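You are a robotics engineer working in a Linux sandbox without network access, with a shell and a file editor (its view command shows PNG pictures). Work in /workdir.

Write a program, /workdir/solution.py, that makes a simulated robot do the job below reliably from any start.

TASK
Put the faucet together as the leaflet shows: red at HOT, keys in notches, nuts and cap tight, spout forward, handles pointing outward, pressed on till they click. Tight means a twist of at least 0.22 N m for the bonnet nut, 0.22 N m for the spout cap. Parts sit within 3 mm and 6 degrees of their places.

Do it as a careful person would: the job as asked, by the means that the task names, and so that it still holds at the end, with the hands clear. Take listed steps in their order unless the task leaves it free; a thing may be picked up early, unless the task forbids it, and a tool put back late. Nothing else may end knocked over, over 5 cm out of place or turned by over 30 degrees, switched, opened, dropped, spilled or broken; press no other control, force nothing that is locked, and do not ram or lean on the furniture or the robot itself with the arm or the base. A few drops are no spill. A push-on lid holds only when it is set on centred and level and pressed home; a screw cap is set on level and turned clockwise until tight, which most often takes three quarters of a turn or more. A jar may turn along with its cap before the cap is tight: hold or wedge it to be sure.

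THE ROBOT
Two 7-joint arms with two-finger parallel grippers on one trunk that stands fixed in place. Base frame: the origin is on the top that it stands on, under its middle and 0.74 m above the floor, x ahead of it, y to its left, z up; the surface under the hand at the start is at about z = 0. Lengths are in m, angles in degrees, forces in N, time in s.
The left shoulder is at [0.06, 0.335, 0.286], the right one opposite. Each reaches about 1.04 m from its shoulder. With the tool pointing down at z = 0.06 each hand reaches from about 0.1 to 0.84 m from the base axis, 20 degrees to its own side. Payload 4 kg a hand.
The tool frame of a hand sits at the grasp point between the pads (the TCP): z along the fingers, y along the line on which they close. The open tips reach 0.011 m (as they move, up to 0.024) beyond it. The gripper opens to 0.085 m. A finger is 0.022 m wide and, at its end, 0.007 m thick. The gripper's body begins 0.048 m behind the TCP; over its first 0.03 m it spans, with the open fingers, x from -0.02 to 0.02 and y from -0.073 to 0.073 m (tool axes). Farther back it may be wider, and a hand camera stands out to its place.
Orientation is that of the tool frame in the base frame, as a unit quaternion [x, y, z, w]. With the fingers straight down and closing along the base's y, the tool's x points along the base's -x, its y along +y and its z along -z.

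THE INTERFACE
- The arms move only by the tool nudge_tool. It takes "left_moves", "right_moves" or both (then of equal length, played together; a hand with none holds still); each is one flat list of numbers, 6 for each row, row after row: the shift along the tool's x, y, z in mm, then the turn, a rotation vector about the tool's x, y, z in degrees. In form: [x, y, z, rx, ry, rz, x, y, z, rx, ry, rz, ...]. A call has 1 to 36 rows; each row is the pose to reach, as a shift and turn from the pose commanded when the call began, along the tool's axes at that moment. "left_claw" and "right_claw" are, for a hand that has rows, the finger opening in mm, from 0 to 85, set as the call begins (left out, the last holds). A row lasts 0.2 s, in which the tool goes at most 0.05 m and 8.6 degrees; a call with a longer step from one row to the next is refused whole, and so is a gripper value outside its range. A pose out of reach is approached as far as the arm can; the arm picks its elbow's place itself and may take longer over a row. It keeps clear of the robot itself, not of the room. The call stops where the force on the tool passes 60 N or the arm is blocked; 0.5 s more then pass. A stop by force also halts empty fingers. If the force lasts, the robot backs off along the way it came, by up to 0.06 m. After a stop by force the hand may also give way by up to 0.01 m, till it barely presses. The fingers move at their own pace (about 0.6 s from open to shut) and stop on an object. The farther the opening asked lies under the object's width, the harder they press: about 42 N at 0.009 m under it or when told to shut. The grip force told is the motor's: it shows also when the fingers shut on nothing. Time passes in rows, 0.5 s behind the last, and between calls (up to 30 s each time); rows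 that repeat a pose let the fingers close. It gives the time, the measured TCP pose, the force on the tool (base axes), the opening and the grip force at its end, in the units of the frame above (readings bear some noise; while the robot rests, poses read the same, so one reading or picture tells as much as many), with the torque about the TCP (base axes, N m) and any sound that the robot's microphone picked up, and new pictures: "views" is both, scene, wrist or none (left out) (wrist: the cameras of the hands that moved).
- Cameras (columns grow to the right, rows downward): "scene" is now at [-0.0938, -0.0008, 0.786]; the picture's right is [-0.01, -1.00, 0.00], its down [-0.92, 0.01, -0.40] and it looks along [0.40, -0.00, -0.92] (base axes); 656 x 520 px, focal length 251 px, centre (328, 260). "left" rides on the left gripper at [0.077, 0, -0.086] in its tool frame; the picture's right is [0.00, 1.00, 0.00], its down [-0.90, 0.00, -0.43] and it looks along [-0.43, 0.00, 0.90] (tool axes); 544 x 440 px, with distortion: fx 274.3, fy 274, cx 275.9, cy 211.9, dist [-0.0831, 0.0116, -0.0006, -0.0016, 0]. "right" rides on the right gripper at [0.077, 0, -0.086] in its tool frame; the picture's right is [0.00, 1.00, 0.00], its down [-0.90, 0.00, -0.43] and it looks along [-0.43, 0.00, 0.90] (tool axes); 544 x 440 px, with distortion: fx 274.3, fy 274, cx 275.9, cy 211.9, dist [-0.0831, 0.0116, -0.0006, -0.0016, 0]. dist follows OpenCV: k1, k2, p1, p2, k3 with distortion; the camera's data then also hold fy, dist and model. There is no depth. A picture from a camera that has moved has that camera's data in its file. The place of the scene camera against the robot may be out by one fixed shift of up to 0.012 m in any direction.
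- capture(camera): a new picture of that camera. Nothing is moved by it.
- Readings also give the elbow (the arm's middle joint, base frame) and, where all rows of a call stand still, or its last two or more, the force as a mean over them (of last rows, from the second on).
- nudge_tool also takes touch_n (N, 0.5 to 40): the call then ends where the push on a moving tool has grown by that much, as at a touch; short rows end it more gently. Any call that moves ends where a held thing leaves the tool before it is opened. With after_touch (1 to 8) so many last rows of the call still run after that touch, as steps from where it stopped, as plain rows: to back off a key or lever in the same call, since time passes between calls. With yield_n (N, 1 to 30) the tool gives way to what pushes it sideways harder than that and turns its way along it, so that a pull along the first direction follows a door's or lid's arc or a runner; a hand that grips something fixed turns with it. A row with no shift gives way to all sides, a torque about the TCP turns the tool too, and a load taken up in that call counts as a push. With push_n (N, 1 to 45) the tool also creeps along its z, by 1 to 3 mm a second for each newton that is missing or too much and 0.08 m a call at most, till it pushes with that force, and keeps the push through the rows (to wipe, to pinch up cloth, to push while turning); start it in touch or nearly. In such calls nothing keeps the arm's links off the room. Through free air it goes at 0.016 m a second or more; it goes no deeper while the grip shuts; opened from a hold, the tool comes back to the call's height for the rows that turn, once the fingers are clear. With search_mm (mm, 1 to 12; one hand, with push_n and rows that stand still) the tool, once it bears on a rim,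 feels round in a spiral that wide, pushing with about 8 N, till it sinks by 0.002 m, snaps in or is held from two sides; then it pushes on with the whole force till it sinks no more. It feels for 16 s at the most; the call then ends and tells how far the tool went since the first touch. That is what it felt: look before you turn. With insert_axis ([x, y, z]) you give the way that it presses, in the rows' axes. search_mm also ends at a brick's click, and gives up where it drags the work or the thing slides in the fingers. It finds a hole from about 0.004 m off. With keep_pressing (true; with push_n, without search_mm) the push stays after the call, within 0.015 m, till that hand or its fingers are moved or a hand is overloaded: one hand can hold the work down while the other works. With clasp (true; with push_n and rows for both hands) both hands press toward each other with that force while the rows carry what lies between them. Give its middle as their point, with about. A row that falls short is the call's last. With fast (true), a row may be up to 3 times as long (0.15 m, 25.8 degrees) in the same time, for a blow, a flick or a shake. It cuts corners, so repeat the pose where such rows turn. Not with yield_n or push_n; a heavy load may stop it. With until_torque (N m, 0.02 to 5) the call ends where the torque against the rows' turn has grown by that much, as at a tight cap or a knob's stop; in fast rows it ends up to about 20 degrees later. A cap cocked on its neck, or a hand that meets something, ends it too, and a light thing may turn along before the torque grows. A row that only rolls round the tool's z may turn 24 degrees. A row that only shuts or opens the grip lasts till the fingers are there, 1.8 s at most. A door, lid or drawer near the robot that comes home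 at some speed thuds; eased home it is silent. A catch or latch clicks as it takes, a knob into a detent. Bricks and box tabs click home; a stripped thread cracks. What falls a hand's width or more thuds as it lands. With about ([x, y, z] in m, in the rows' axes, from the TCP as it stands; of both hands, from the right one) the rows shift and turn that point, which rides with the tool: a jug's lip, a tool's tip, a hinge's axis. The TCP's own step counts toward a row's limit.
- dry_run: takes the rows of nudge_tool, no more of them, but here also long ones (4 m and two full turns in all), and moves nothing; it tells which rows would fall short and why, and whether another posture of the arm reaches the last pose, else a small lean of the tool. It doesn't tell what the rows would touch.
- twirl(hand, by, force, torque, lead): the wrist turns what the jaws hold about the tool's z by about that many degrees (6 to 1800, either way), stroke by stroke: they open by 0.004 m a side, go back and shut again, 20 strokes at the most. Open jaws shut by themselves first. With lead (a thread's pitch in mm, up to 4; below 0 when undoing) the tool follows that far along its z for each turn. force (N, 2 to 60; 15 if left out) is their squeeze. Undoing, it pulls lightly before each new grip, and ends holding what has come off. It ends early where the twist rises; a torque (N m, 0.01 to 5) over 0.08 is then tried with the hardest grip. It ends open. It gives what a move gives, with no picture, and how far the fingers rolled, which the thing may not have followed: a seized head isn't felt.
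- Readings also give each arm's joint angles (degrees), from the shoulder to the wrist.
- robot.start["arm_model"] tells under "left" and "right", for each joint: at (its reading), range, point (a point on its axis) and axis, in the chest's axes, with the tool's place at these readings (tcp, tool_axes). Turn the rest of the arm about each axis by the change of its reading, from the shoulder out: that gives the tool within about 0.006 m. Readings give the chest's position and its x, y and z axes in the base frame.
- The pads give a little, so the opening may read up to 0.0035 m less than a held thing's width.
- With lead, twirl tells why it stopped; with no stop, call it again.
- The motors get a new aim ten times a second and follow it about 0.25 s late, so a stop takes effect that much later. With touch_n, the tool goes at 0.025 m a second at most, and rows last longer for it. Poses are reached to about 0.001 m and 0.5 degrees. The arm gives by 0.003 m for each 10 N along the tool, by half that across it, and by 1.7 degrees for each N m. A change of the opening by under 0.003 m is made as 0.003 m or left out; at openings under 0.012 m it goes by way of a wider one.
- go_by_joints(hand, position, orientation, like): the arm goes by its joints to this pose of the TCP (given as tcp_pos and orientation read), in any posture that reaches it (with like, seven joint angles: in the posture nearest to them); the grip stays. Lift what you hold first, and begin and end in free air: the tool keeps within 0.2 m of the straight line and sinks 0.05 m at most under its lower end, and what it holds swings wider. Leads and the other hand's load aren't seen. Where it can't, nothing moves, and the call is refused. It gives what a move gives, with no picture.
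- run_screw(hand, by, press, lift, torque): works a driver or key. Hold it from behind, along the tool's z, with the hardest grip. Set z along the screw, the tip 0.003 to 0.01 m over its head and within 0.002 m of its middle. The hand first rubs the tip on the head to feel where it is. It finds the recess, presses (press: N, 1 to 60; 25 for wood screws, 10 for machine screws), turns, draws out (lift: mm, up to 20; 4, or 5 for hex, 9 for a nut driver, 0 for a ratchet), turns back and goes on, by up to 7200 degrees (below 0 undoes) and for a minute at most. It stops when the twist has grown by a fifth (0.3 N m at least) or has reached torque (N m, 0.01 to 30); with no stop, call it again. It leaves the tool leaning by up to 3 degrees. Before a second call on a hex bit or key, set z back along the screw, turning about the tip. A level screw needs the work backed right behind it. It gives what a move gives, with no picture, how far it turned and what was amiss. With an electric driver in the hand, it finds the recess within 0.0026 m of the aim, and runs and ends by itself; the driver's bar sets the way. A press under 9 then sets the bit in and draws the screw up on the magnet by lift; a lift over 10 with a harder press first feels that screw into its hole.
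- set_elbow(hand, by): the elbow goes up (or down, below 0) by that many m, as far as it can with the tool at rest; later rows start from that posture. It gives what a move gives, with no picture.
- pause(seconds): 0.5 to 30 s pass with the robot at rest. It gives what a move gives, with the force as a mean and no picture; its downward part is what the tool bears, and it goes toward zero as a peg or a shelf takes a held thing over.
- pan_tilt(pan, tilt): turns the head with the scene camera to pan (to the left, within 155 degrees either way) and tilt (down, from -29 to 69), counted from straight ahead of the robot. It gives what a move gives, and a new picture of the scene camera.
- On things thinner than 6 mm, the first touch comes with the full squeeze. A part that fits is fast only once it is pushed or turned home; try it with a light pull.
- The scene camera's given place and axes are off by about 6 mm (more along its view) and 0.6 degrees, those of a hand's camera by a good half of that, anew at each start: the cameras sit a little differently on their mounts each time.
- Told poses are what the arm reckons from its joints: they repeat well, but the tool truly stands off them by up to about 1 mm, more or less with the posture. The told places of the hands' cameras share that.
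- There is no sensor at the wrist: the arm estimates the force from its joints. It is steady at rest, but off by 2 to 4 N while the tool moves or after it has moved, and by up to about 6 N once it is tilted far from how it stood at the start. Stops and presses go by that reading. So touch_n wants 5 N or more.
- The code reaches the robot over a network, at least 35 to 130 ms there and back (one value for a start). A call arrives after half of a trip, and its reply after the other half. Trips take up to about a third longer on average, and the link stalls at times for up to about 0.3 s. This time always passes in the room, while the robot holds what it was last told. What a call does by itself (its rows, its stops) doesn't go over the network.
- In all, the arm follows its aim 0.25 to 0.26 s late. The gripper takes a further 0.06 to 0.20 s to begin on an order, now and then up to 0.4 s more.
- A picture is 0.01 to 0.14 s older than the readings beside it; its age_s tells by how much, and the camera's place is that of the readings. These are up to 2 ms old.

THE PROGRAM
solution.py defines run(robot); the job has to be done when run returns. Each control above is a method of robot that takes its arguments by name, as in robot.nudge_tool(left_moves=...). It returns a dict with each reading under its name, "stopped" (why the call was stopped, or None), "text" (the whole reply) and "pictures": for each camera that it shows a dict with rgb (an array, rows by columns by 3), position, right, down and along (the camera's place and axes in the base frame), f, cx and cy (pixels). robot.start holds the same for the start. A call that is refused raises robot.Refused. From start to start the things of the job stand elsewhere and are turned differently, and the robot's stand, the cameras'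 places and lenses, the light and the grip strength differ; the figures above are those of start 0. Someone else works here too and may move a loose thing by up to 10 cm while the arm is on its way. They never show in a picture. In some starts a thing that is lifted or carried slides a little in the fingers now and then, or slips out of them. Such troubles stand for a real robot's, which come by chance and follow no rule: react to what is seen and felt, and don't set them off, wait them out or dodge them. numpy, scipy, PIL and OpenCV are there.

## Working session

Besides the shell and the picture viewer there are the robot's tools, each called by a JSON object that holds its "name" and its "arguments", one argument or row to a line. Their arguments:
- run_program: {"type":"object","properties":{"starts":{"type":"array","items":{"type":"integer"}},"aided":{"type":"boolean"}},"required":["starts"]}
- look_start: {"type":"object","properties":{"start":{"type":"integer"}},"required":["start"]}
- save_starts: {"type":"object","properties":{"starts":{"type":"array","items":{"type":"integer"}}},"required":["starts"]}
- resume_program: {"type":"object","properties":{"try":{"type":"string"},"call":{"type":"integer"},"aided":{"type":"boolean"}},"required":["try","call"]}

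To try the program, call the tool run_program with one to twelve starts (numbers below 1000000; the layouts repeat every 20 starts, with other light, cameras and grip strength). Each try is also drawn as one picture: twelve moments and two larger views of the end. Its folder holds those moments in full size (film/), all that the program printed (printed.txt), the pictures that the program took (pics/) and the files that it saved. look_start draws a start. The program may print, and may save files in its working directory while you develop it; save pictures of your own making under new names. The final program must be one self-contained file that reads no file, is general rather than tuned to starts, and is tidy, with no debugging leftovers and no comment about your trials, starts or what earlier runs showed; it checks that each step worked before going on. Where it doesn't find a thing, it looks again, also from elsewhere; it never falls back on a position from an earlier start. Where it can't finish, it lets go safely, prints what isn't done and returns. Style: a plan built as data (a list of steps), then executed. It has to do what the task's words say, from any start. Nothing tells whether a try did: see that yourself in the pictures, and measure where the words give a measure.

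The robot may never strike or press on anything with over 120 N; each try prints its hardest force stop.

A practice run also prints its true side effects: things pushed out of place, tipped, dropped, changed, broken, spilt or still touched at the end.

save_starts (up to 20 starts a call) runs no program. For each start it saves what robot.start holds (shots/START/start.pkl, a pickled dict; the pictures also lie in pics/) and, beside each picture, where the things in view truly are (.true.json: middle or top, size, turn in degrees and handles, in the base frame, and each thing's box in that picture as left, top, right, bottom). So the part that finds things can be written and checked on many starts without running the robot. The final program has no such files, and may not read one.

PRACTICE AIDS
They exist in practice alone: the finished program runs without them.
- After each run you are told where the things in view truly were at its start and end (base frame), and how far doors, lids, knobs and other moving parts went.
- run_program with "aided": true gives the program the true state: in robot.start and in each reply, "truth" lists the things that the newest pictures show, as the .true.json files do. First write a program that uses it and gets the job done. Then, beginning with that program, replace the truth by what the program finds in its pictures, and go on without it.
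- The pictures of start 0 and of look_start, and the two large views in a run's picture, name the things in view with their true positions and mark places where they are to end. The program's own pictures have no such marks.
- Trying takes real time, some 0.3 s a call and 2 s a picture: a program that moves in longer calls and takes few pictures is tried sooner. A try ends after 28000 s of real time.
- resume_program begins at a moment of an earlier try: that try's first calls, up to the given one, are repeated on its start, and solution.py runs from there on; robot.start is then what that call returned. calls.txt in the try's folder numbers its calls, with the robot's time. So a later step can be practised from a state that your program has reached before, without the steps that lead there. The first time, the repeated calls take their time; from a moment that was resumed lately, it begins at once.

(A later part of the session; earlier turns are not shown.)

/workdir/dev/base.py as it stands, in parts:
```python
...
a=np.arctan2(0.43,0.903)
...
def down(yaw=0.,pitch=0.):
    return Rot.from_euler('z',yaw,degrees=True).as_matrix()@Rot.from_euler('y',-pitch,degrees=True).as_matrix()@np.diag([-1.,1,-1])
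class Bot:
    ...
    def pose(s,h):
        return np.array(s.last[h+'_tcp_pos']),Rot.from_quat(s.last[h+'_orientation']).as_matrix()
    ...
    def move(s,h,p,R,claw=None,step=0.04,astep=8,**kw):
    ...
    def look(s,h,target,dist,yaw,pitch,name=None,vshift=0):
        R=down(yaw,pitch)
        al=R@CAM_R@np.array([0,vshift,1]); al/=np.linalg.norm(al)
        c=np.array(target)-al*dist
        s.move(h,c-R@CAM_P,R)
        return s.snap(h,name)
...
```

{"name": "run_program", "arguments": {
  "starts": [5],
  "aided": true
}}

```text
start 5: the program ran to its end; ended at 33 s after 40 calls; force stops 0; side effects: none; picture: runs/002_start5/film.png
truly, at the start (base frame, m): red cartridge middle [0.058, -0.113, 0.031], turned 139.0 degrees; blue cartridge middle [0.25, 0.07, 0.04], turned 101.0 degrees; diverter valve middle [0.438, 0.013, 0.029], turned -44.0 degrees; bearing ring middle [0.198, -0.13, 0.004], turned -132.0 degrees; spout middle [0.356, 0.265, 0.059], turned -90.0 degrees; bonnet nut middle [0.443, 0.083, 0.021], turned -178.0 degrees; hot handle middle [0.416, 0.19, 0.026], turned 0.0 degrees; bonnet nut middle [0.384, 0.05, 0.021], turned 172.0 degrees; cold handle middle [0.218, 0.18, 0.026], turned -166.0 degrees; spout cap middle [0.297, 0.115, 0.026], turned 90.0 degrees; leaflet middle [0.594, 0.13, 0.133], turned -90.0 degrees; faucet parts board middle [0.335, 0.15, 0.031], turned -90.0 degrees; faucet body middle [0.4, -0.21, 0.071], turned -90.0 degrees
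truly, at the end (base frame, m): red cartridge middle [0.058, -0.113, 0.031], turned 139.0 degrees; blue cartridge middle [0.25, 0.07, 0.04], turned 101.0 degrees; diverter valve middle [0.438, 0.013, 0.029], turned -44.0 degrees; bearing ring middle [0.198, -0.13, 0.004], turned -132.0 degrees; spout middle [0.356, 0.265, 0.059], turned -90.0 degrees; bonnet nut middle [0.443, 0.083, 0.021], turned -178.0 degrees; hot handle middle [0.416, 0.19, 0.026], turned 0.0 degrees; bonnet nut middle [0.384, 0.05, 0.021], turned 172.0 degrees; cold handle middle [0.218, 0.18, 0.026], turned -166.0 degrees; spout cap middle [0.297, 0.115, 0.026], turned 90.0 degrees; leaflet middle [0.604, -0.281, 0.133], turned -90.0 degrees; faucet body middle [0.4, -0.21, 0.071], turned -90.0 degrees; faucet parts board middle [0.335, 0.15, 0.031], turned -90.0 degrees
6.2, -40.1, 96.3, 25.1, 59.3, 131.1] t 3.4
move left [0.6563 0.28   0.268 ] err mm [ 1.8 -1.6  8.4] deg 0.61 None [-14.9, 29.9, -33.4, 82.0, 25.7, 51.9, 156.0] t 5.5
move left [0.6563 0.18   0.268 ] err mm [1.6 7.9 7. ] deg 1.7 None [-0.6, 31.7, -29.9, 78.7, 30.9, 54.9, 142.6] t 6.8
move left [0.6563 0.08   0.268 ] err mm [-0.7  0.3  6.3] deg 1.06 None [13.3, 37.4, -28.2, 68.0, 33.5, 63.0, 134.4] t 8.0
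move left [ 0.6563 -0.02    0.268 ] err mm [-1.5  0.9  6.5] deg 0.44 None [25.2, 44.3, -26.5, 54.6, 35.5, 69.8, 129.6] t 9.3
move left [0.6091 0.28   0.2032] err mm [  26.7 -174.1   24.7] deg 2.84 stopped in row 5 (left hand): the held thing left the tool; the commanded pose is now the measured one [6.5, 34.7, -30.0, 82.7, 33.4, 49.0, 133.8] t 10.9
move left [0.6091 0.18   0.2032] err mm [  8.6 -31.3  36. ] deg 4.3 None [1.6, 28.6, -30.1, 92.1, 34.2, 42.6, 133.3] t 12.1
move left [0.6091 0.08   0.2032] err mm [-0.6 -0.9  2.3] deg 0.19 None [13.5, 35.2, -27.2, 85.4, 37.2, 49.3, 124.7] t 13.2
move left [ 0.6091 -0.02    0.2032] err mm [-0.   0.3  0.5] deg 0.22 None [25.5, 42.0, -25.7, 72.7, 38.9, 57.0, 118.9] t 14.5
move left [0.5703 0.28   0.1256] err mm [-0.7  1.2 -2.4] deg 0.12 None [-14.7, 37.0, -31.9, 98.9, 31.1, 42.4, 147.7] t 16.9
move left [0.5703 0.18   0.1256] err mm [ 1.1 -0.7 -0.2] deg 0.37 None [-0.7, 38.9, -30.4, 93.9, 32.1, 46.2, 136.1] t 18.2
move left [0.5703 0.08   0.1256] err mm [-0.3  0.6  0.6] deg 0.21 None [11.6, 42.7, -29.4, 85.6, 32.5, 51.4, 127.5] t 19.4
move left [ 0.5703 -0.02    0.1256] err mm [-1.  -0.9  1.3] deg 0.47 None [22.9, 48.6, -28.6, 73.0, 32.8, 58.0, 122.0] t 20.7
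move left [0.35 0.3  0.3 ] err mm [0.6 0.4 0.2] deg 0.34 None [-30.2, -0.3, -35.0, 108.2, -0.4, 71.8, 175.3] t 23.7
move right [ 0.4612 -0.11    0.1314] err mm [ 0.1 -0.8  1.3] deg 0.0 None [22.8, 31.6, -8.4, 99.0, 5.8, 49.8, 146.3] t 26.4
move right [ 0.4651 -0.11    0.187 ] err mm [-0.3  1.3 -2. ] deg 0.26 None [17.6, 37.4, -11.5, 79.4, -0.2, 77.1, 152.5] t 28.4
move right [ 0.4612 -0.21    0.1314] err mm [ 0.5 -0.6  1.8] deg 0.26 None [10.6, 27.6, -8.1, 106.4, 5.3, 46.3, 158.7] t 29.6
move right [ 0.4651 -0.21    0.187 ] err mm [-0.1  0.4 -0.4] deg 0.37 None [7.5, 33.0, -10.0, 86.9, 1.3, 74.8, 162.6] t 30.9
move right [ 0.4612 -0.31    0.1314] err mm [ 0.3 -0.3 -0.9] deg 0.11 None [-11.0, 27.2, -18.6, 109.5, 11.6, 45.2, 166.0] t 32.1
move right [ 0.4651 -0.31    0.187 ] err mm [-0.5  0.2  0.5] deg 0.13 None [-10.3, 32.4, -19.7, 89.5, 8.7, 74.8, 168.8] t 33.4
```

```bash
cd /workdir; ls runs/002_start5 runs/002_start5/*/ | head -100; head -c 3000 runs/002_start5/printed.txt; cat runs/002_start5/calls.txt | head -20 | cut -c1-200
```

```text
runs/002_start5:
body_0.png
body_1.png
body_2.png
bodyb_0.png
bodyb_1.png
bodyb_2.png
calls.txt
film
film.png
leaf_00.png
leaf_01.png
leaf_02.png
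leaf_03.png
leaf_10.png
leaf_11.png
leaf_12.png
leaf_13.png
leaf_20.png
leaf_21.png
leaf_22.png
leaf_23.png
leaf_all.png
pics
printed.txt
solution.py

runs/002_start5/film/:
00_0s.png
01_5s.png
02_5s.png
03_11s.png
04_11s.png
05_17s.png
06_17s.png
07_24s.png
08_24s.png
09_30s.png
10_30s.png
11_33s.png

runs/002_start5/pics/:
000_left.json
000_left.png
000_right.json
000_right.png
000_scene.json
000_scene.png
003_left.json
003_left.png
006_left.json
006_left.png
008_left.json
008_left.png
010_left.json
010_left.png
012_left.json
012_left.png
015_left.json
015_left.png
017_left.json
017_left.png
019_left.json
019_left.png
021_left.json
021_left.png
024_left.json
024_left.png
026_left.json
026_left.png
028_left.json
028_left.png
030_left.json
030_left.png
034_right.json
034_right.png
036_right.json
036_right.png
039_right.json
039_right.png
041_right.json
041_right.png
043_right.json
043_right.png
045_right.json
045_right.png
[{'name': 'red cartridge', 'centre': [0.058, -0.113, 0.031], 'size': [0.023, 0.02, 0.062], 'yaw': 139.0, 'tilt': 0, 'foot_top_z': [0.0, 0.062]}, {'name': 'blue cartridge', 'centre': [0.25, 0.07, 0.04], 'size': [0.023, 0.02, 0.062], 'yaw': 101.0, 'tilt': 0, 'foot_top_z': [0.009, 0.071]}, {'name': 'diverter valve', 'centre': [0.438, 0.013, 0.029], 'size': [0.015, 0.015, 0.04], 'yaw': -44.0, 'tilt': 0, 'foot_top_z': [0.009, 0.05]}, {'name': 'bearing ring', 'centre': [0.198, -0.13, 0.004], 'size': [0.042, 0.042, 0.008], 'yaw': -132.0, 'tilt': 0, 'foot_top_z': [0.0, 0.008]}, {'name': 'spout', 'centre': [0.356, 0.265, 0.059], 'size': [0.041, 0.218, 0.101], 'yaw': -90.0, 'tilt': 0, 'foot_top_z': [0.009, 0.11]}, {'name': 'bonnet nut', 'centre': [0.443, 0.083, 0.021], 'size': [0.038, 0.038, 0.024], 'yaw': -178.0, 'tilt': 0, 'foot_top_z': [0.009, 0.033]}, {'name':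 'hot handle', 'centre': [0.416, 0.19, 0.026], 'size': [0.09, 0.036, 0.034], 'yaw': 0.0, 'tilt': 0, 'foot_top_z': [0.009, 0.043]}, {'name': 'bonnet nut', 'centre': [0.384, 0.05, 0.021], 'size': [0.038, 0.038, 0.024], 'yaw': 172.0, 'tilt': 0, 'foot_top_z': [0.009, 0.033]}, {'name': 'cold handle', 'centre': [0.218, 0.18, 0.026], 'size': [0.09, 0.036, 0.034], 'yaw': -166.0, 'tilt': 0, 'foot_top_z': [0.009, 0.043]}, {'name': 'spout cap', 'centre': [0.297, 0.115, 0.026], 'size': [0.04, 0.04, 0.034], 'yaw': 90.0, 'tilt': 0, 'foot_top_z': [0.009, 0.043]}, {'name': 'leaflet', 'centre': [0.594, 0.13, 0.133], 'size': [0.42, 0.193, 0.265], 'yaw': -90.0, 'tilt': 0, 'foot_top_z': [0.0, 0.265]}, {'name': 'faucet parts board', 'centre': [0.335, 0.15, 0.031], 'size': [0.3, 0.29, 0.061], 'yaw': -90.0, 'tilt': 0, 'foot_top_z': [0.0, 0.061]}, {'name': 'faucet body', 'centre': [0.4, -0.21, 0.071], 'size': [0.3, 0.12, 0.142], 'yaw': -90.0, 'tilt': 0, 'foot_top_z': [0.0, 0.142]}]
move right [ 0.35 -0.3   0.3 ] err mm [-0.3  0.4 -0.2] deg 0.11 None [2.9, -1.0, -2.7, 109.0, -0.1, 72.0, 174.4] t 1.9
move left [0.4737 0.13   0.3713] err mm [-0.2 -0.6 -0.6] deg 0.36 None [0.5, 6.2, -40.1, 96.3, 25.1, 59.3, 131.1] t 3.4
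move left [0.6563 0.28   0.268 ] err mm [ 1.8 -1.6  8.4] deg 0.61 None [-14.9, 29.9, -33.4, 82.0, 25.7, 51.9, 156.0] t 5.5
move left [0.6563 0.18   0.268 ] err mm [1.6 7.9 7. ] deg 1.7 None [-0.6, 31.7, -29.9, 78.7, 30.9, 54.9, 142.6] t 6.8
move left [0.6563 0.08   0.268 ] err mm [-0.7  0.3  6.3] deg 1.06 None [13.3, 37.4, -28.2, 68.0, 33.5, 63.0, 134.4] t 8.0
move left [ 0.6563 -0.02    0.268 ] err mm [-1.5  0.9  6.5] deg 0.44 None [25.2, 44.3, -26.5, 54.6, 35.5, 69.8, 129.6] t 9.3
move left [0.6091 0.28   0.2032] err mm [  26.7 -174.1   24.7] deg 2.84 stopped in row 5 (left hand): the held thing left the tool; the commanded pose is now the measured one [6.5, 34.7, -30.0, 82.7, 33.4, 49.0, 133.8] t 10.9
move left [0.6091 0.18   0.2032] err mm [  8.6 -31.3  36. ] deg 4.3 None [1.6, 28.6, -30.1, 92.1, 34.2, 42.6, 133.3] t 12.1
move left [0.6091 0.08   0.2032] err mm [-0.6 -0.9  2.3] deg 0.19 None [13.5, 35.2, 1 1.9 s nudge_tool
2 3.4 s nudge_tool
3 3.5 s capture
4 5.5 s nudge_tool
5 5.5 s capture
6 6.8 s nudge_tool
7 6.8 s capture
8 8.0 s nudge_tool
9 8.1 s capture
10 9.3 s nudge_tool
11 9.4 s capture
12 10.9 s nudge_tool
13 10.9 s capture
14 12.1 s nudge_tool
15 12.2 s capture
16 13.2 s nudge_tool
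17 13.3 s capture
18 14.5 s nudge_tool
19 14.6 s capture
20 16.9 s nudge_tool
```

View /workdir/runs/002_start5/film.png

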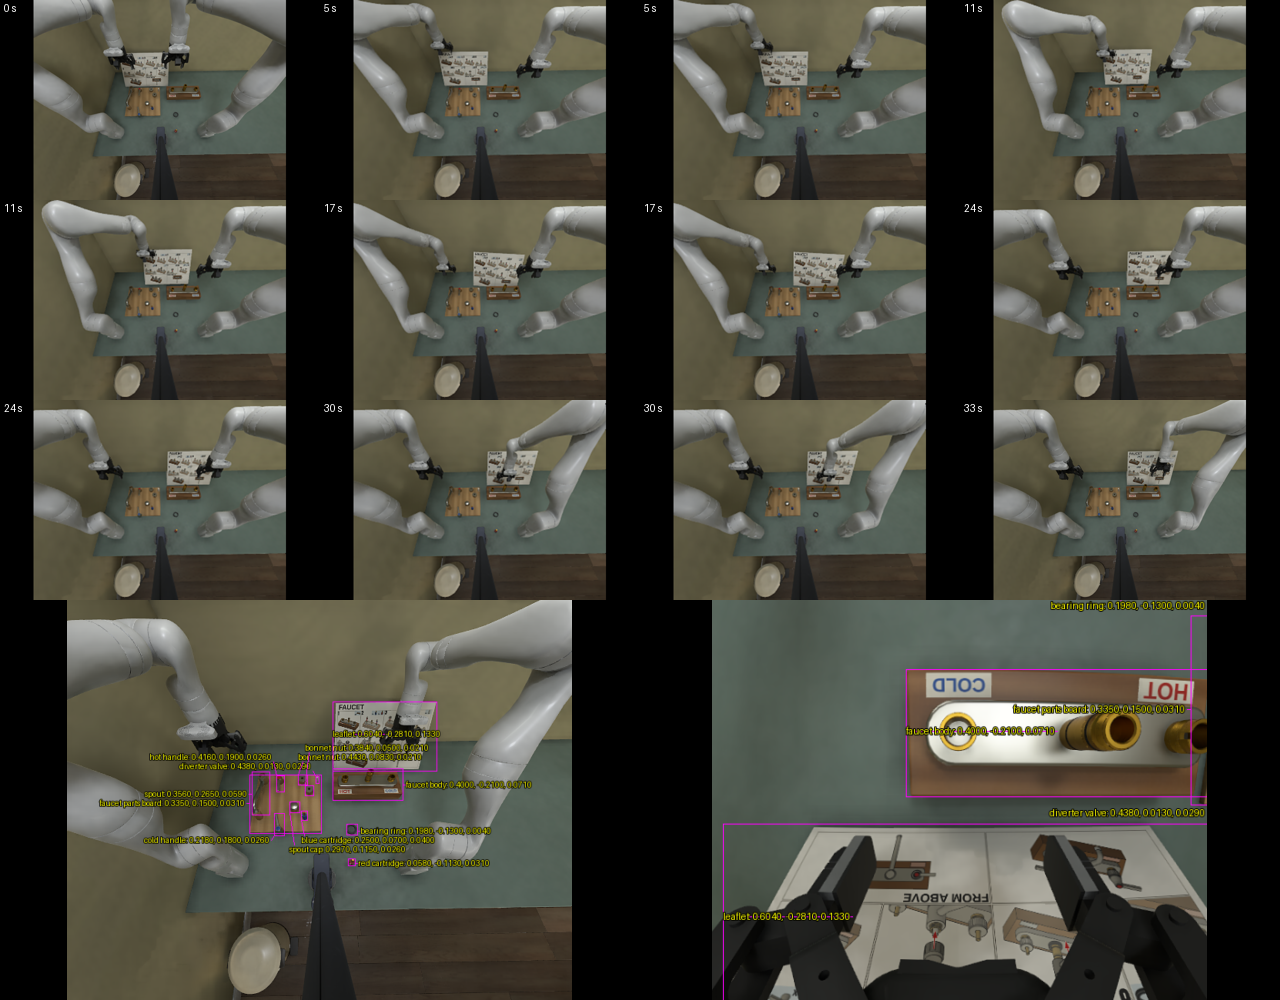

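```bash
cd /workdir/runs/002_start5; python3 -c "
import cv2, numpy as np
r=lambda n: cv2.rotate(cv2.imread(n+'.png'),cv2.ROTATE_180)
cv2.imwrite('/tmp/a.png', cv2.resize(r('leaf_all'),None,fx=2.4,fy=2.4,interpolation=cv2.INTER_CUBIC))
cv2.imwrite('/tmp/b.png', np.vstack([np.hstack([r(f'body_{j}') for j in range(3)]),np.hstack([r(f'bodyb_{j}') for j in range(3)])]))
"
```

```text
(no output)
```

View /tmp/a.png

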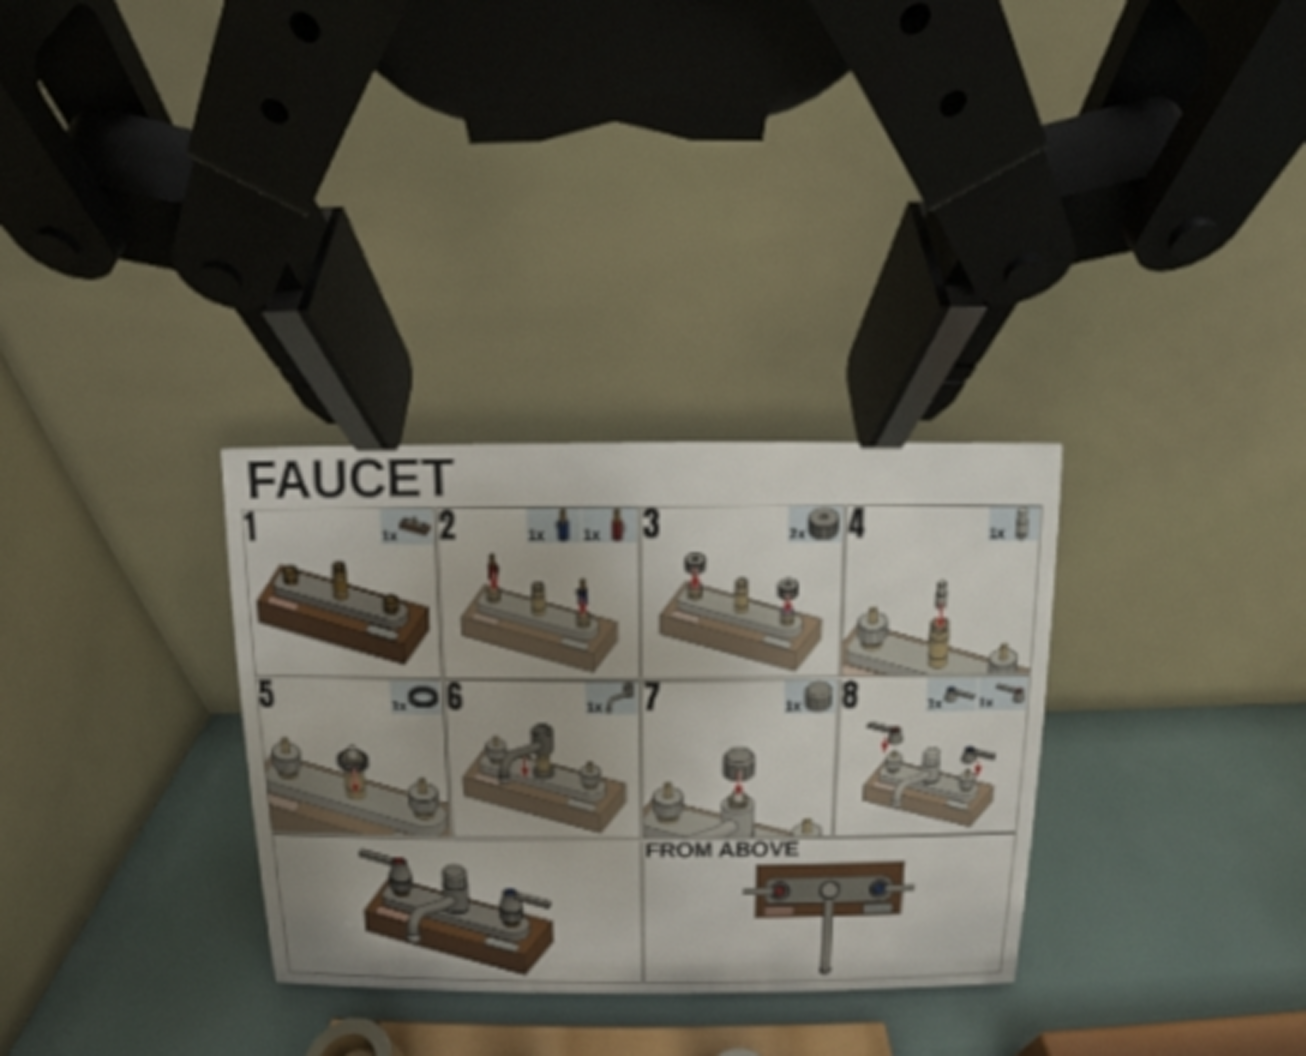

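View /tmp/b.png

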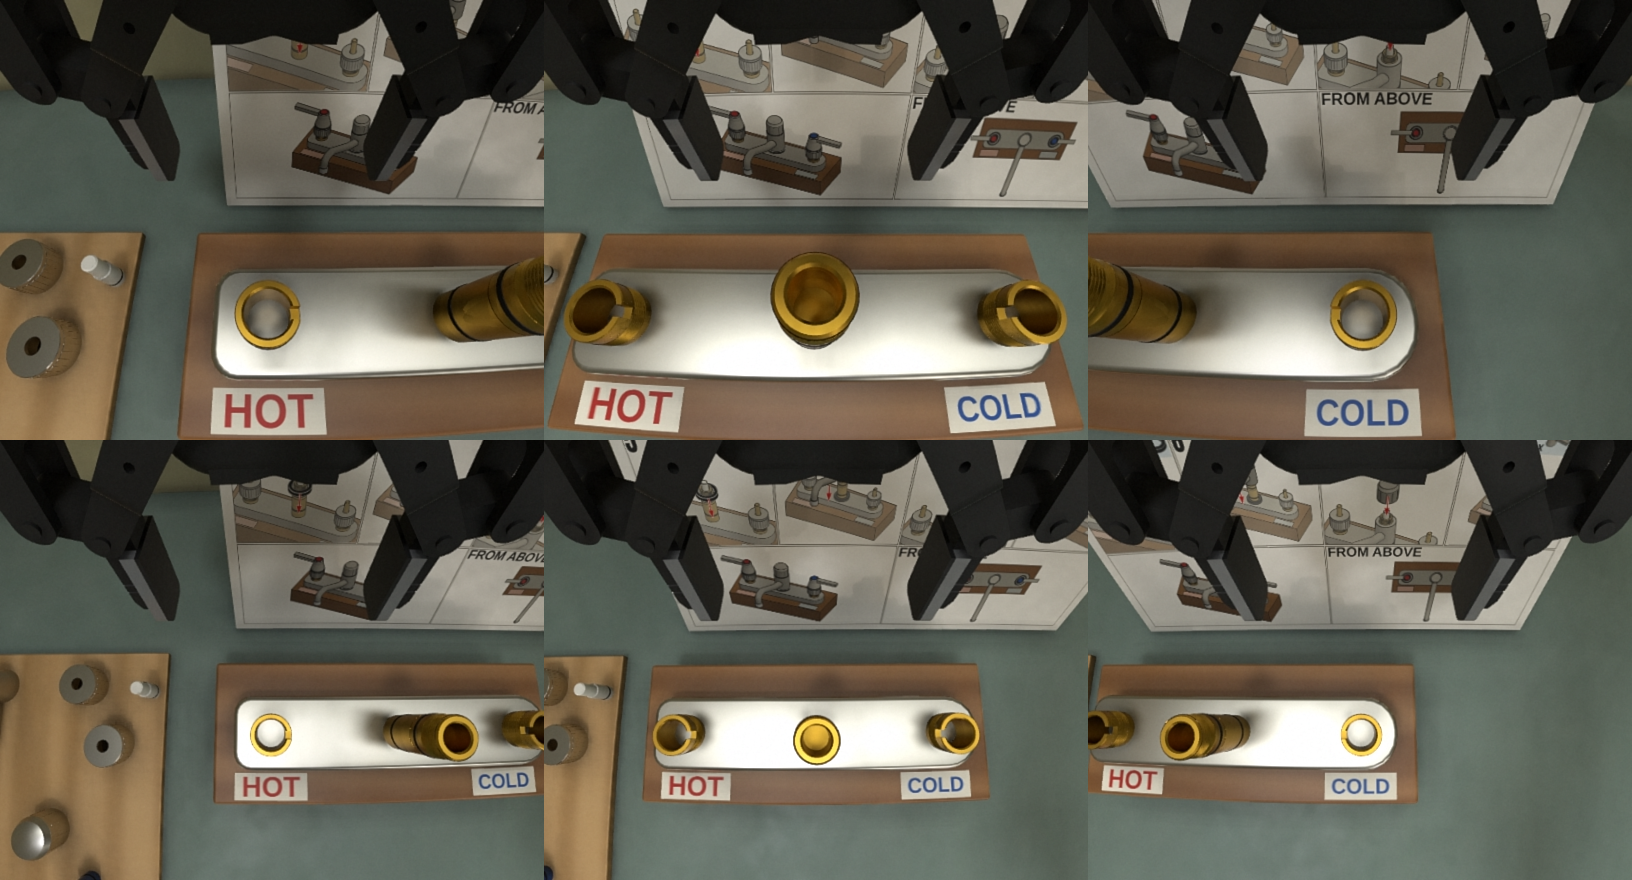

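```bash
cd /workdir; cat dev/base.py > solution.py; cat >> solution.py <<'EOF'
def run(robot):
    b=Bot(robot)
    L=np.array([0.565,0.13,0.133]); up=np.array([0.45,0,0.89]); 
    b.move('right',[0.35,-0.3,0.3],down())
    b.move('left',[0.35,0.2,0.35],down(0,30))
    for i,v in enumerate([0.08,-0.0]):
        for j,y in enumerate([0.1,-0.1]):
            b.look('left',L+up*v+[0,y,0],0.2,0,37,f'leaf_{i}{j}',vshift=-0.2)
    b.move('left',[0.35,0.2,0.3],down())
    # parts
    T={t['name']+str(i):np.array(t['centre']) for i,t in enumerate(robot.start['truth'])}
    print(T)
    for k,c in T.items():
        if k.startswith(('leaf','faucet','red','bearing','spout4')): continue
        b.move('left',[c[0],c[1],0.2],down())
        b.look('left',c,0.17,0,-10,'p_'+k.replace(' ','_')+'_a',vshift=-0.2)
    b.move('left',[0.35,0.3,0.3],down())
    c=T['red cartridge0']
    b.move('right',[0.2,-0.2,0.25],down(-45))
    for i,yaw in enumerate([-45,-90,-135]):
        b.look('right',c+[0,0,0.01],0.125,yaw,25,f'red_{i}',vshift=-0.2)
        b.move('right',b.pose('right')[0]+[0,0,0.12],b.pose('right')[1])
    b.move('right',[0.2,-0.2,0.25],down(-45))
    c=T['bearing ring3']
    b.look('right',c,0.15,0,10,f'ring',vshift=-0.2)
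EOF
```

```text
(no output)
```

{"name": "run_program", "arguments": {
  "starts": [5],
  "aided": true
}}

```text
start 5: the program ran to its end; ended at 58 s after 46 calls; force stops 0; side effects: none; picture: runs/003_start5/film.png
truly, at the start (base frame, m): red cartridge middle [0.058, -0.113, 0.031], turned 139.0 degrees; blue cartridge middle [0.25, 0.07, 0.04], turned 101.0 degrees; diverter valve middle [0.438, 0.013, 0.029], turned -44.0 degrees; bearing ring middle [0.198, -0.13, 0.004], turned -132.0 degrees; spout middle [0.356, 0.265, 0.059], turned -90.0 degrees; bonnet nut middle [0.443, 0.083, 0.021], turned -178.0 degrees; hot handle middle [0.416, 0.19, 0.026], turned 0.0 degrees; bonnet nut middle [0.384, 0.05, 0.021], turned 172.0 degrees; cold handle middle [0.218, 0.18, 0.026], turned -166.0 degrees; spout cap middle [0.297, 0.115, 0.026], turned 90.0 degrees; leaflet middle [0.594, 0.13, 0.133], turned -90.0 degrees; faucet parts board middle [0.335, 0.15, 0.031], turned -90.0 degrees; faucet body middle [0.4, -0.21, 0.071], turned -90.0 degrees
truly, at the end (base frame, m): red cartridge middle [0.058, -0.113, 0.031], turned 139.0 degrees; blue cartridge middle [0.25, 0.07, 0.04], turned 101.0 degrees; diverter valve middle [0.438, 0.013, 0.029], turned -44.0 degrees; bearing ring middle [0.198, -0.13, 0.004], turned -132.0 degrees; spout middle [0.356, 0.265, 0.059], turned -90.0 degrees; bonnet nut middle [0.443, 0.083, 0.021], turned -178.0 degrees; hot handle middle [0.416, 0.19, 0.026], turned 0.0 degrees; bonnet nut middle [0.384, 0.05, 0.021], turned 172.0 degrees; cold handle middle [0.218, 0.18, 0.026], turned -166.0 degrees; spout cap middle [0.297, 0.115, 0.026], turned 90.0 degrees; faucet body middle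 [0.4, -0.21, 0.071], turned -90.0 degrees; faucet parts board middle [0.335, 0.15, 0.031], turned -90.0 degrees; leaflet middle [0.594, 0.13, 0.133], turned -90.0 degrees
 55.4, -44.2, 73.6, 29.8, 71.5, 124.1] t 21.6
move left [0.443 0.083 0.2  ] err mm [-0.4  1.1  0.2] deg 0.34 None [1.5, 34.4, -49.3, 92.9, 27.8, 65.7, 122.2] t 23.2
move left [0.4916 0.083  0.0925] err mm [ 0.4 -1.2  0.5] deg 0.16 None [3.9, 53.0, -44.4, 81.3, 30.4, 67.7, 128.1] t 24.4
move left [0.416 0.19  0.2  ] err mm [-0.4  1.5 -0.4] deg 0.43 None [-18.0, 26.3, -54.5, 106.7, 24.8, 59.4, 133.3] t 26.0
move left [0.4646 0.19   0.0975] err mm [ 0.2 -0.6 -0.2] deg 0.47 None [-10.5, 46.8, -46.1, 95.5, 30.8, 62.3, 134.7] t 27.4
move left [0.384 0.05  0.2  ] err mm [-0.7 -0.3  0. ] deg 0.32 None [7.6, 31.3, -50.4, 98.1, 26.9, 63.5, 113.7] t 29.2
move left [0.4326 0.05   0.0925] err mm [ 0.5 -0.7 -0.7] deg 0.39 None [7.4, 50.1, -45.6, 89.4, 29.7, 62.7, 120.6] t 30.4
move left [0.218 0.18  0.2  ] err mm [-1.  -0.5  0.5] deg 0.47 None [-26.7, -6.5, -63.1, 131.0, -6.9, 52.1, 147.8] t 32.9
move left [0.2666 0.18   0.0975] err mm [-0.6 -0.8 -1.2] deg 0.33 None [-6.8, 30.5, -49.1, 129.3, 25.0, 40.8, 119.7] t 34.5
move left [0.297 0.115 0.2  ] err mm [0.1 0.4 1.5] deg 0.28 None [-4.2, 17.5, -57.1, 116.4, 18.1, 55.2, 117.6] t 36.0
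move left [0.3456 0.115  0.0975] err mm [ 0.4 -0.4 -0.7] deg 0.36 None [0.5, 39.5, -47.1, 111.3, 27.6, 50.9, 118.4] t 37.3
move left [0.35 0.3  0.3 ] err mm [-0.9 -0.7  0.1] deg 0.16 None [-57.4, 0.5, -62.3, 107.7, 0.4, 71.9, 175.0] t 39.5
move right [ 0.2  -0.2   0.25] err mm [-0.5  0.1  0.4] deg 0.03 None [0.1, -14.8, -31.6, 127.6, -8.5, 65.4, 107.7] t 41.5
move right [ 0.0772 -0.1322  0.0925] err mm [ 0.6 -0.6 -0.3] deg 0.48 None [103.9, 26.0, -0.7, 132.3, 18.3, 45.3, 14.6] t 46.2
move right [ 0.0778 -0.1328  0.2122] err mm [ 0.9 -0.5  0.3] deg 0.57 None [100.6, 8.7, -4.0, 122.9, 13.8, 70.7, 23.3] t 47.5
move right [ 0.058  -0.1402  0.0925] err mm [ 0.4  0.1 -0.6] deg 0.52 None [94.1, 27.5, 5.5, 128.6, -2.8, 49.4, 3.3] t 49.3
move right [ 0.0584 -0.1401  0.2119] err mm [-0.3 -0.6  0.4] deg 0.55 None [93.7, 11.1, 4.4, 119.7, -0.7, 74.1, 1.0] t 50.5
move right [ 0.0388 -0.1322  0.0925] err mm [ 0.6 -1.  -0.4] deg 0.39 None [85.1, 25.9, 11.8, 132.8, -23.0, 47.0, -8.9] t 52.3
move right [ 0.0394 -0.1332  0.2121] err mm [-0.6  0.4  0.7] deg 0.5 None [87.4, 8.3, 12.7, 123.3, -14.4, 71.1, -22.0] t 53.6
move right [ 0.2  -0.2   0.25] err mm [ 0.2 -0.6 -0.2] deg 0.33 None [83.0, -16.0, 30.8, 129.1, 8.7, 65.3, 78.0] t 56.6
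move right [ 0.2274 -0.13    0.0695] err mm [-0.3 -0.9 -0.7] deg 0.61 None [80.4, 22.2, 25.2, 145.0, -2.2, 9.6, 124.7] t 58.4
```

```bash
cd /workdir/runs/003_start5; ls; cat > /workdir/dev/mont.py <<'EOF'
import sys, cv2, numpy as np, argparse
ap=argparse.ArgumentParser(); ap.add_argument('out'); ap.add_argument('files',nargs='+'); ap.add_argument('-c',type=int,default=3); ap.add_argument('-s',type=float,default=1); ap.add_argument('-r',action='store_true'); ap.add_argument('--crop',default=None); ap.add_argument('-g',type=float,default=1)
a=ap.parse_args()
ims=[]
for f in a.files:
    im=cv2.imread(f)
    if a.crop: x0,y0,x1,y1=map(int,a.crop.split(',')); im=im[y0:y1,x0:x1]
    if a.r: im=cv2.rotate(im,cv2.ROTATE_180)
    im=cv2.resize(im,None,fx=a.s,fy=a.s,interpolation=cv2.INTER_CUBIC if a.s>=1 else cv2.INTER_AREA)
    if a.g!=1: im=(255*(im/255.)**a.g).astype(np.uint8)
    cv2.putText(im,'/'.join(f.split('/')[-3:])[-34:],(2,12),0,0.42,(0,255,255),1)
    ims.append(im)
H=max(i.shape[0] for i in ims); W=max(i.shape[1] for i in ims)
ims=[cv2.copyMakeBorder(i,0,H-i.shape[0],0,W-i.shape[1],0) for i in ims]
while len(ims)%a.c: ims.append(np.zeros_like(ims[0]))
cv2.imwrite(a.out,np.vstack([np.hstack(ims[i:i+a.c]) for i in range(0,len(ims),a.c)]))
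EOF
python3 /workdir/dev/mont.py /tmp/a.png leaf_*.png -c 2 -s 1.5 -r --crop 0,0,544,280;  python3 /workdir/dev/mont.py /tmp/b.png p_*.png red*.png ring.png -c 4 -s 2 -r --crop 176,60,376,260
```

```text
calls.txt
film
film.png
leaf_00.png
leaf_01.png
leaf_10.png
leaf_11.png
p_blue_cartridge1_a.png
p_bonnet_nut5_a.png
p_bonnet_nut7_a.png
p_cold_handle8_a.png
p_diverter_valve2_a.png
p_hot_handle6_a.png
p_spout_cap9_a.png
pics
printed.txt
red_0.png
red_1.png
red_2.png
ring.png
solution.py
```

View /tmp/a.png

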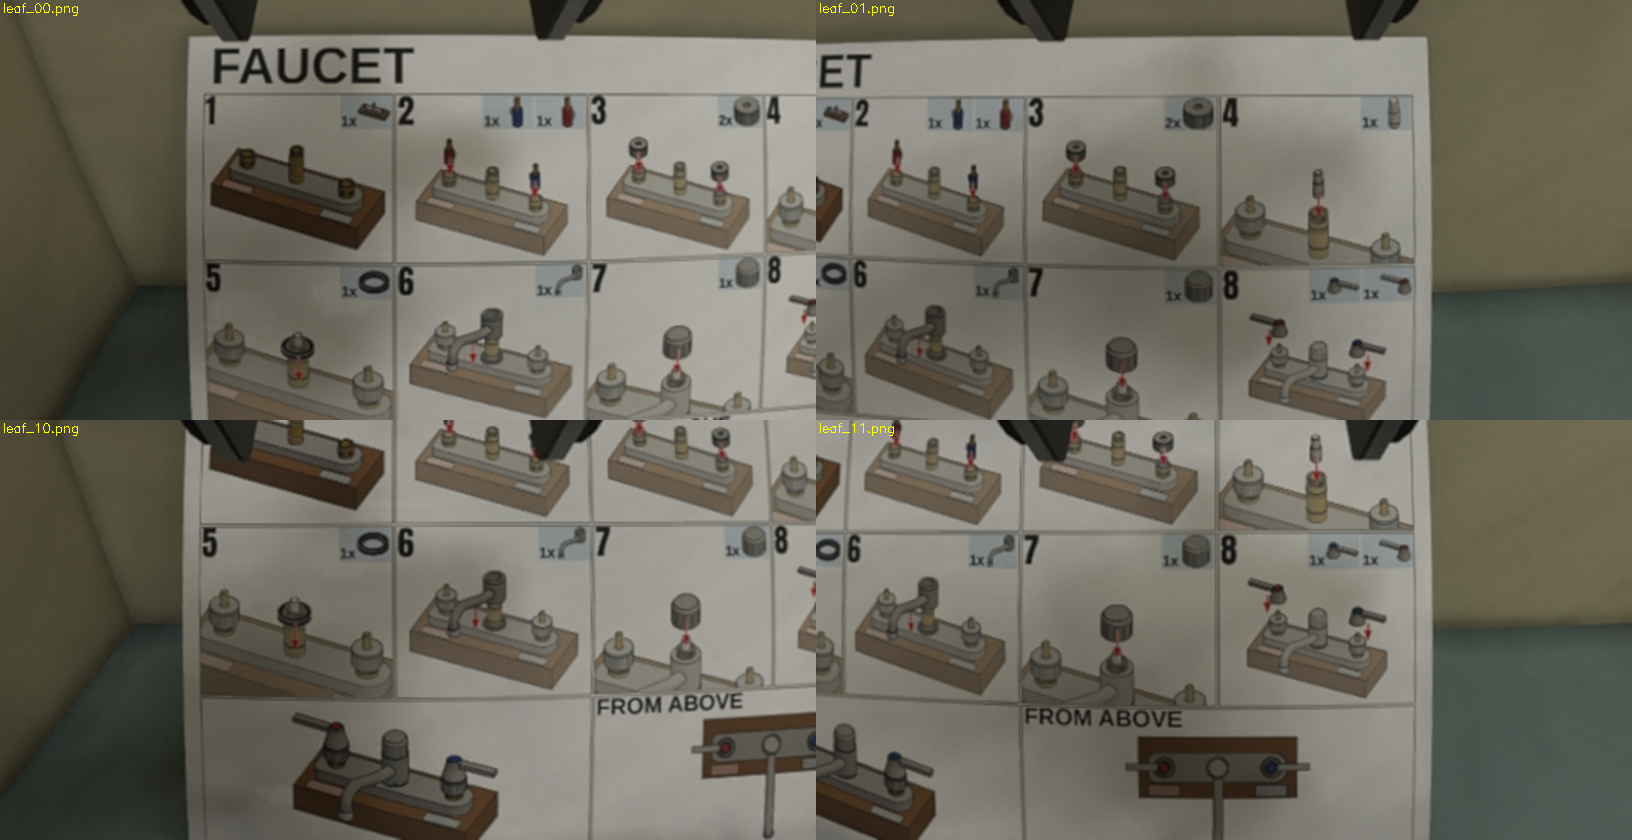

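View /tmp/b.png

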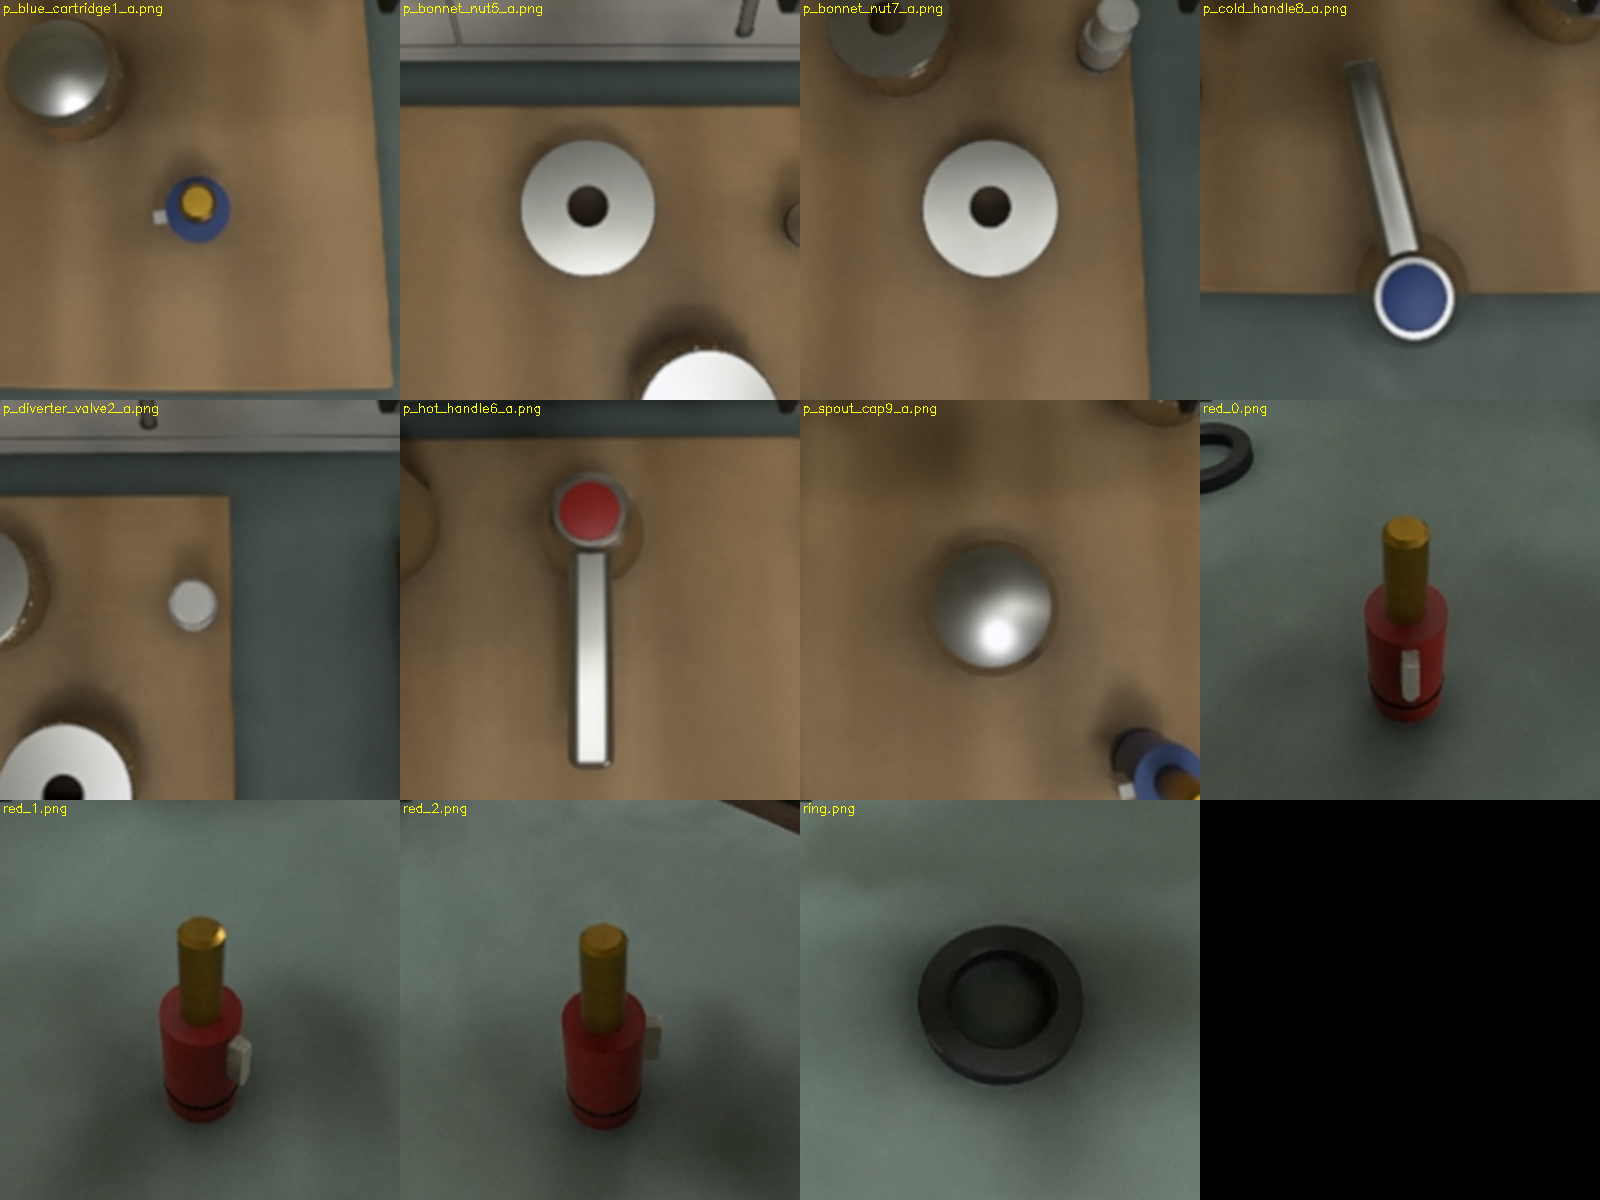

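```bash
cd /workdir
cat dev/base.py > solution.py; cat >> solution.py <<'EOF'
def run(robot):
    b=Bot(robot)
    b.move('left',[0.35,0.25,0.3],down())
    b.move('right',[0.4,-0.21,0.28],down())
    for k in range(3):
        r=robot.pause(seconds=0.5); print(r['right_tcp_pos'],r['right_orientation'],r['right_force'])
    print(r['text'])
    i=0
    c=np.array([0.41,-0.21,0.1])
    for yaw,pitch,d in [(0,-20,.25),(0,10,.25),(0,35,.25),(-45,10,.25),(-90,-20,.25),(-90,10,.25),(-135,-10,.25),(-180,-20,.25),(-180,0,.25),(-225,-20,.25),(-270,-20,.25),(-180,-20,.25),(-90,-20,.25),(0,-20,.25)]:
        b.look('right',c,d,yaw,pitch,None,vshift=-0.2)
    b.move('right',[0.3,-0.21,0.28],down())
    for y in [-0.11,-0.21,-0.31]:
        z=0.1 if y==-0.21 else 0.08
        b.look('right',[0.41,y,z],0.2,0,55,None,vshift=-0.15)
    b.move('right',[0.3,-0.31,0.28],down())
    b.move('left',[0.35,0.25,0.3],down(45))
    c=np.array([0.356,0.265,0.06])
    for yaw,pitch,d in [(45,-20,.25),(90,-20,.25),(90,20,.25),(180,-20,.25),(270,0,.25),(270,30,.25)]:
        b.look('left',c,d,yaw,pitch,None,vshift=-0.2)
    print(robot.dry_run(left_moves=[0,0,0,0,0,-100, 500,0,0,0,0,-100, 900,0,0,0,0,0]))
EOF
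```

```text
(no output)
```

{"name": "run_program", "arguments": {
  "starts": [5],
  "aided": true
}}

```text
start 5: the program ran to its end; ended at 63 s after 55 calls; force stops 0; side effects: none; picture: runs/004_start5/film.png
truly, at the start (base frame, m): red cartridge middle [0.058, -0.113, 0.031], turned 139.0 degrees; blue cartridge middle [0.25, 0.07, 0.04], turned 101.0 degrees; diverter valve middle [0.438, 0.013, 0.029], turned -44.0 degrees; bearing ring middle [0.198, -0.13, 0.004], turned -132.0 degrees; spout middle [0.356, 0.265, 0.059], turned -90.0 degrees; bonnet nut middle [0.443, 0.083, 0.021], turned -178.0 degrees; hot handle middle [0.416, 0.19, 0.026], turned 0.0 degrees; bonnet nut middle [0.384, 0.05, 0.021], turned 172.0 degrees; cold handle middle [0.218, 0.18, 0.026], turned -166.0 degrees; spout cap middle [0.297, 0.115, 0.026], turned 90.0 degrees; leaflet middle [0.594, 0.13, 0.133], turned -90.0 degrees; faucet parts board middle [0.335, 0.15, 0.031], turned -90.0 degrees; faucet body middle [0.4, -0.21, 0.071], turned -90.0 degrees
truly, at the end (base frame, m): red cartridge middle [0.058, -0.113, 0.031], turned 139.0 degrees; blue cartridge middle [0.25, 0.07, 0.04], turned 101.0 degrees; diverter valve middle [0.438, 0.013, 0.029], turned -44.0 degrees; bearing ring middle [0.198, -0.13, 0.004], turned -132.0 degrees; spout middle [0.356, 0.265, 0.059], turned -90.0 degrees; bonnet nut middle [0.443, 0.083, 0.021], turned -178.0 degrees; hot handle middle [0.416, 0.19, 0.026], turned 0.0 degrees; bonnet nut middle [0.384, 0.05, 0.021], turned 172.0 degrees; cold handle middle [0.218, 0.18, 0.026], turned -166.0 degrees; spout cap middle [0.297, 0.115, 0.026], turned 90.0 degrees; faucet parts board middle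 [0.335, 0.15, 0.031], turned -90.0 degrees; faucet body middle [0.4, -0.21, 0.071], turned -90.0 degrees; leaflet middle [0.594, 0.13, 0.133], turned -90.0 degrees
7.7] t 60.6
move left [0.356  0.3295 0.2034] err mm [ -1.4 -24.5   6.6] deg 5.56 stopped in row 4 (left hand): the arm was blocked (forearm on something outside); the commanded pose is now the measured one [-39.9, 12.6, -23.1, 120.1, -22.9, 58.5, -55.9] t 62.5
{'stopped': None, 'text': 'left hand would fall short: row 3 (row 3: joint 4 at its end (1 is at the shoulder); short by 0.293 m and 73.0 degrees; no clear posture reaches the last pose from here)', 'left hand would fall short': 'row 3 (row 3: joint 4 at its end (1 is at the shoulder); short by 0.293 m and 73.0 degrees; no clear posture reaches the last pose from here)', 'truth': [{'name': 'red cartridge', 'centre': [0.058, -0.113, 0.031], 'size': [0.023, 0.02, 0.062], 'yaw': 139.0, 'tilt': 0, 'foot_top_z': [0.0, 0.062]}, {'name': 'blue cartridge', 'centre': [0.25, 0.07, 0.04], 'size': [0.023, 0.02, 0.062], 'yaw': 101.0, 'tilt': 0, 'foot_top_z': [0.009, 0.071]}, {'name': 'diverter valve', 'centre': [0.438, 0.013, 0.029], 'size': [0.015, 0.015, 0.04], 'yaw': -44.0, 'tilt': 0, 'foot_top_z': [0.009, 0.05]}, {'name': 'bearing ring', 'centre': [0.198, -0.13, 0.004], 'size': [0.042, 0.042, 0.008], 'yaw': -132.0, 'tilt': 0, 'foot_top_z': [0.0, 0.008]}, {'name': 'spout', 'centre': [0.356, 0.265, 0.059], 'size': [0.041, 0.218, 0.101], 'yaw': -90.0, 'tilt': 0, 'foot_top_z': [0.009, 0.11]}, {'name': 'bonnet nut', 'centre': [0.443, 0.083, 0.021], 'size': [0.038, 0.038, 0.024], 'yaw': -178.0, 'tilt': 0, 'foot_top_z': [0.009, 0.033]}, {'name': 'hot handle', 'centre': [0.416, 0.19, 0.026], 'size': [0.09, 0.036, 0.034], 'yaw': 0.0, 'tilt': 0, 'foot_top_z': [0.009, 0.043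]}, {'name': 'bonnet nut', 'centre': [0.384, 0.05, 0.021], 'size': [0.038, 0.038, 0.024], 'yaw': 172.0, 'tilt': 0, 'foot_top_z': [0.009, 0.033]}, {'name': 'cold handle', 'centre': [0.218, 0.18, 0.026], 'size': [0.09, 0.036, 0.034], 'yaw': -166.0, 'tilt': 0, 'foot_top_z': [0.009, 0.043]}, {'name': 'spout cap', 'centre': [0.297, 0.115, 0.026], 'size': [0.04, 0.04, 0.034], 'yaw': 90.0, 'tilt': 0, 'foot_top_z': [0.009, 0.043]}, {'name': 'faucet parts board', 'centre': [0.335, 0.15, 0.031], 'size': [0.3, 0.29, 0.061], 'yaw': -90.0, 'tilt': 0, 'foot_top_z': [0.0, 0.061]}, {'name': 'faucet body', 'centre': [0.4, -0.21, 0.071], 'size': [0.3, 0.12, 0.142], 'yaw': -90.0, 'tilt': 0, 'foot_top_z': [0.0, 0.142]}, {'name': 'leaflet', 'centre': [0.594, 0.13, 0.133], 'size': [0.42, 0.193, 0.265], 'yaw': -90.0, 'tilt': 0, 'foot_top_z': [0.0, 0.265]}], 'pictures': {}}
```

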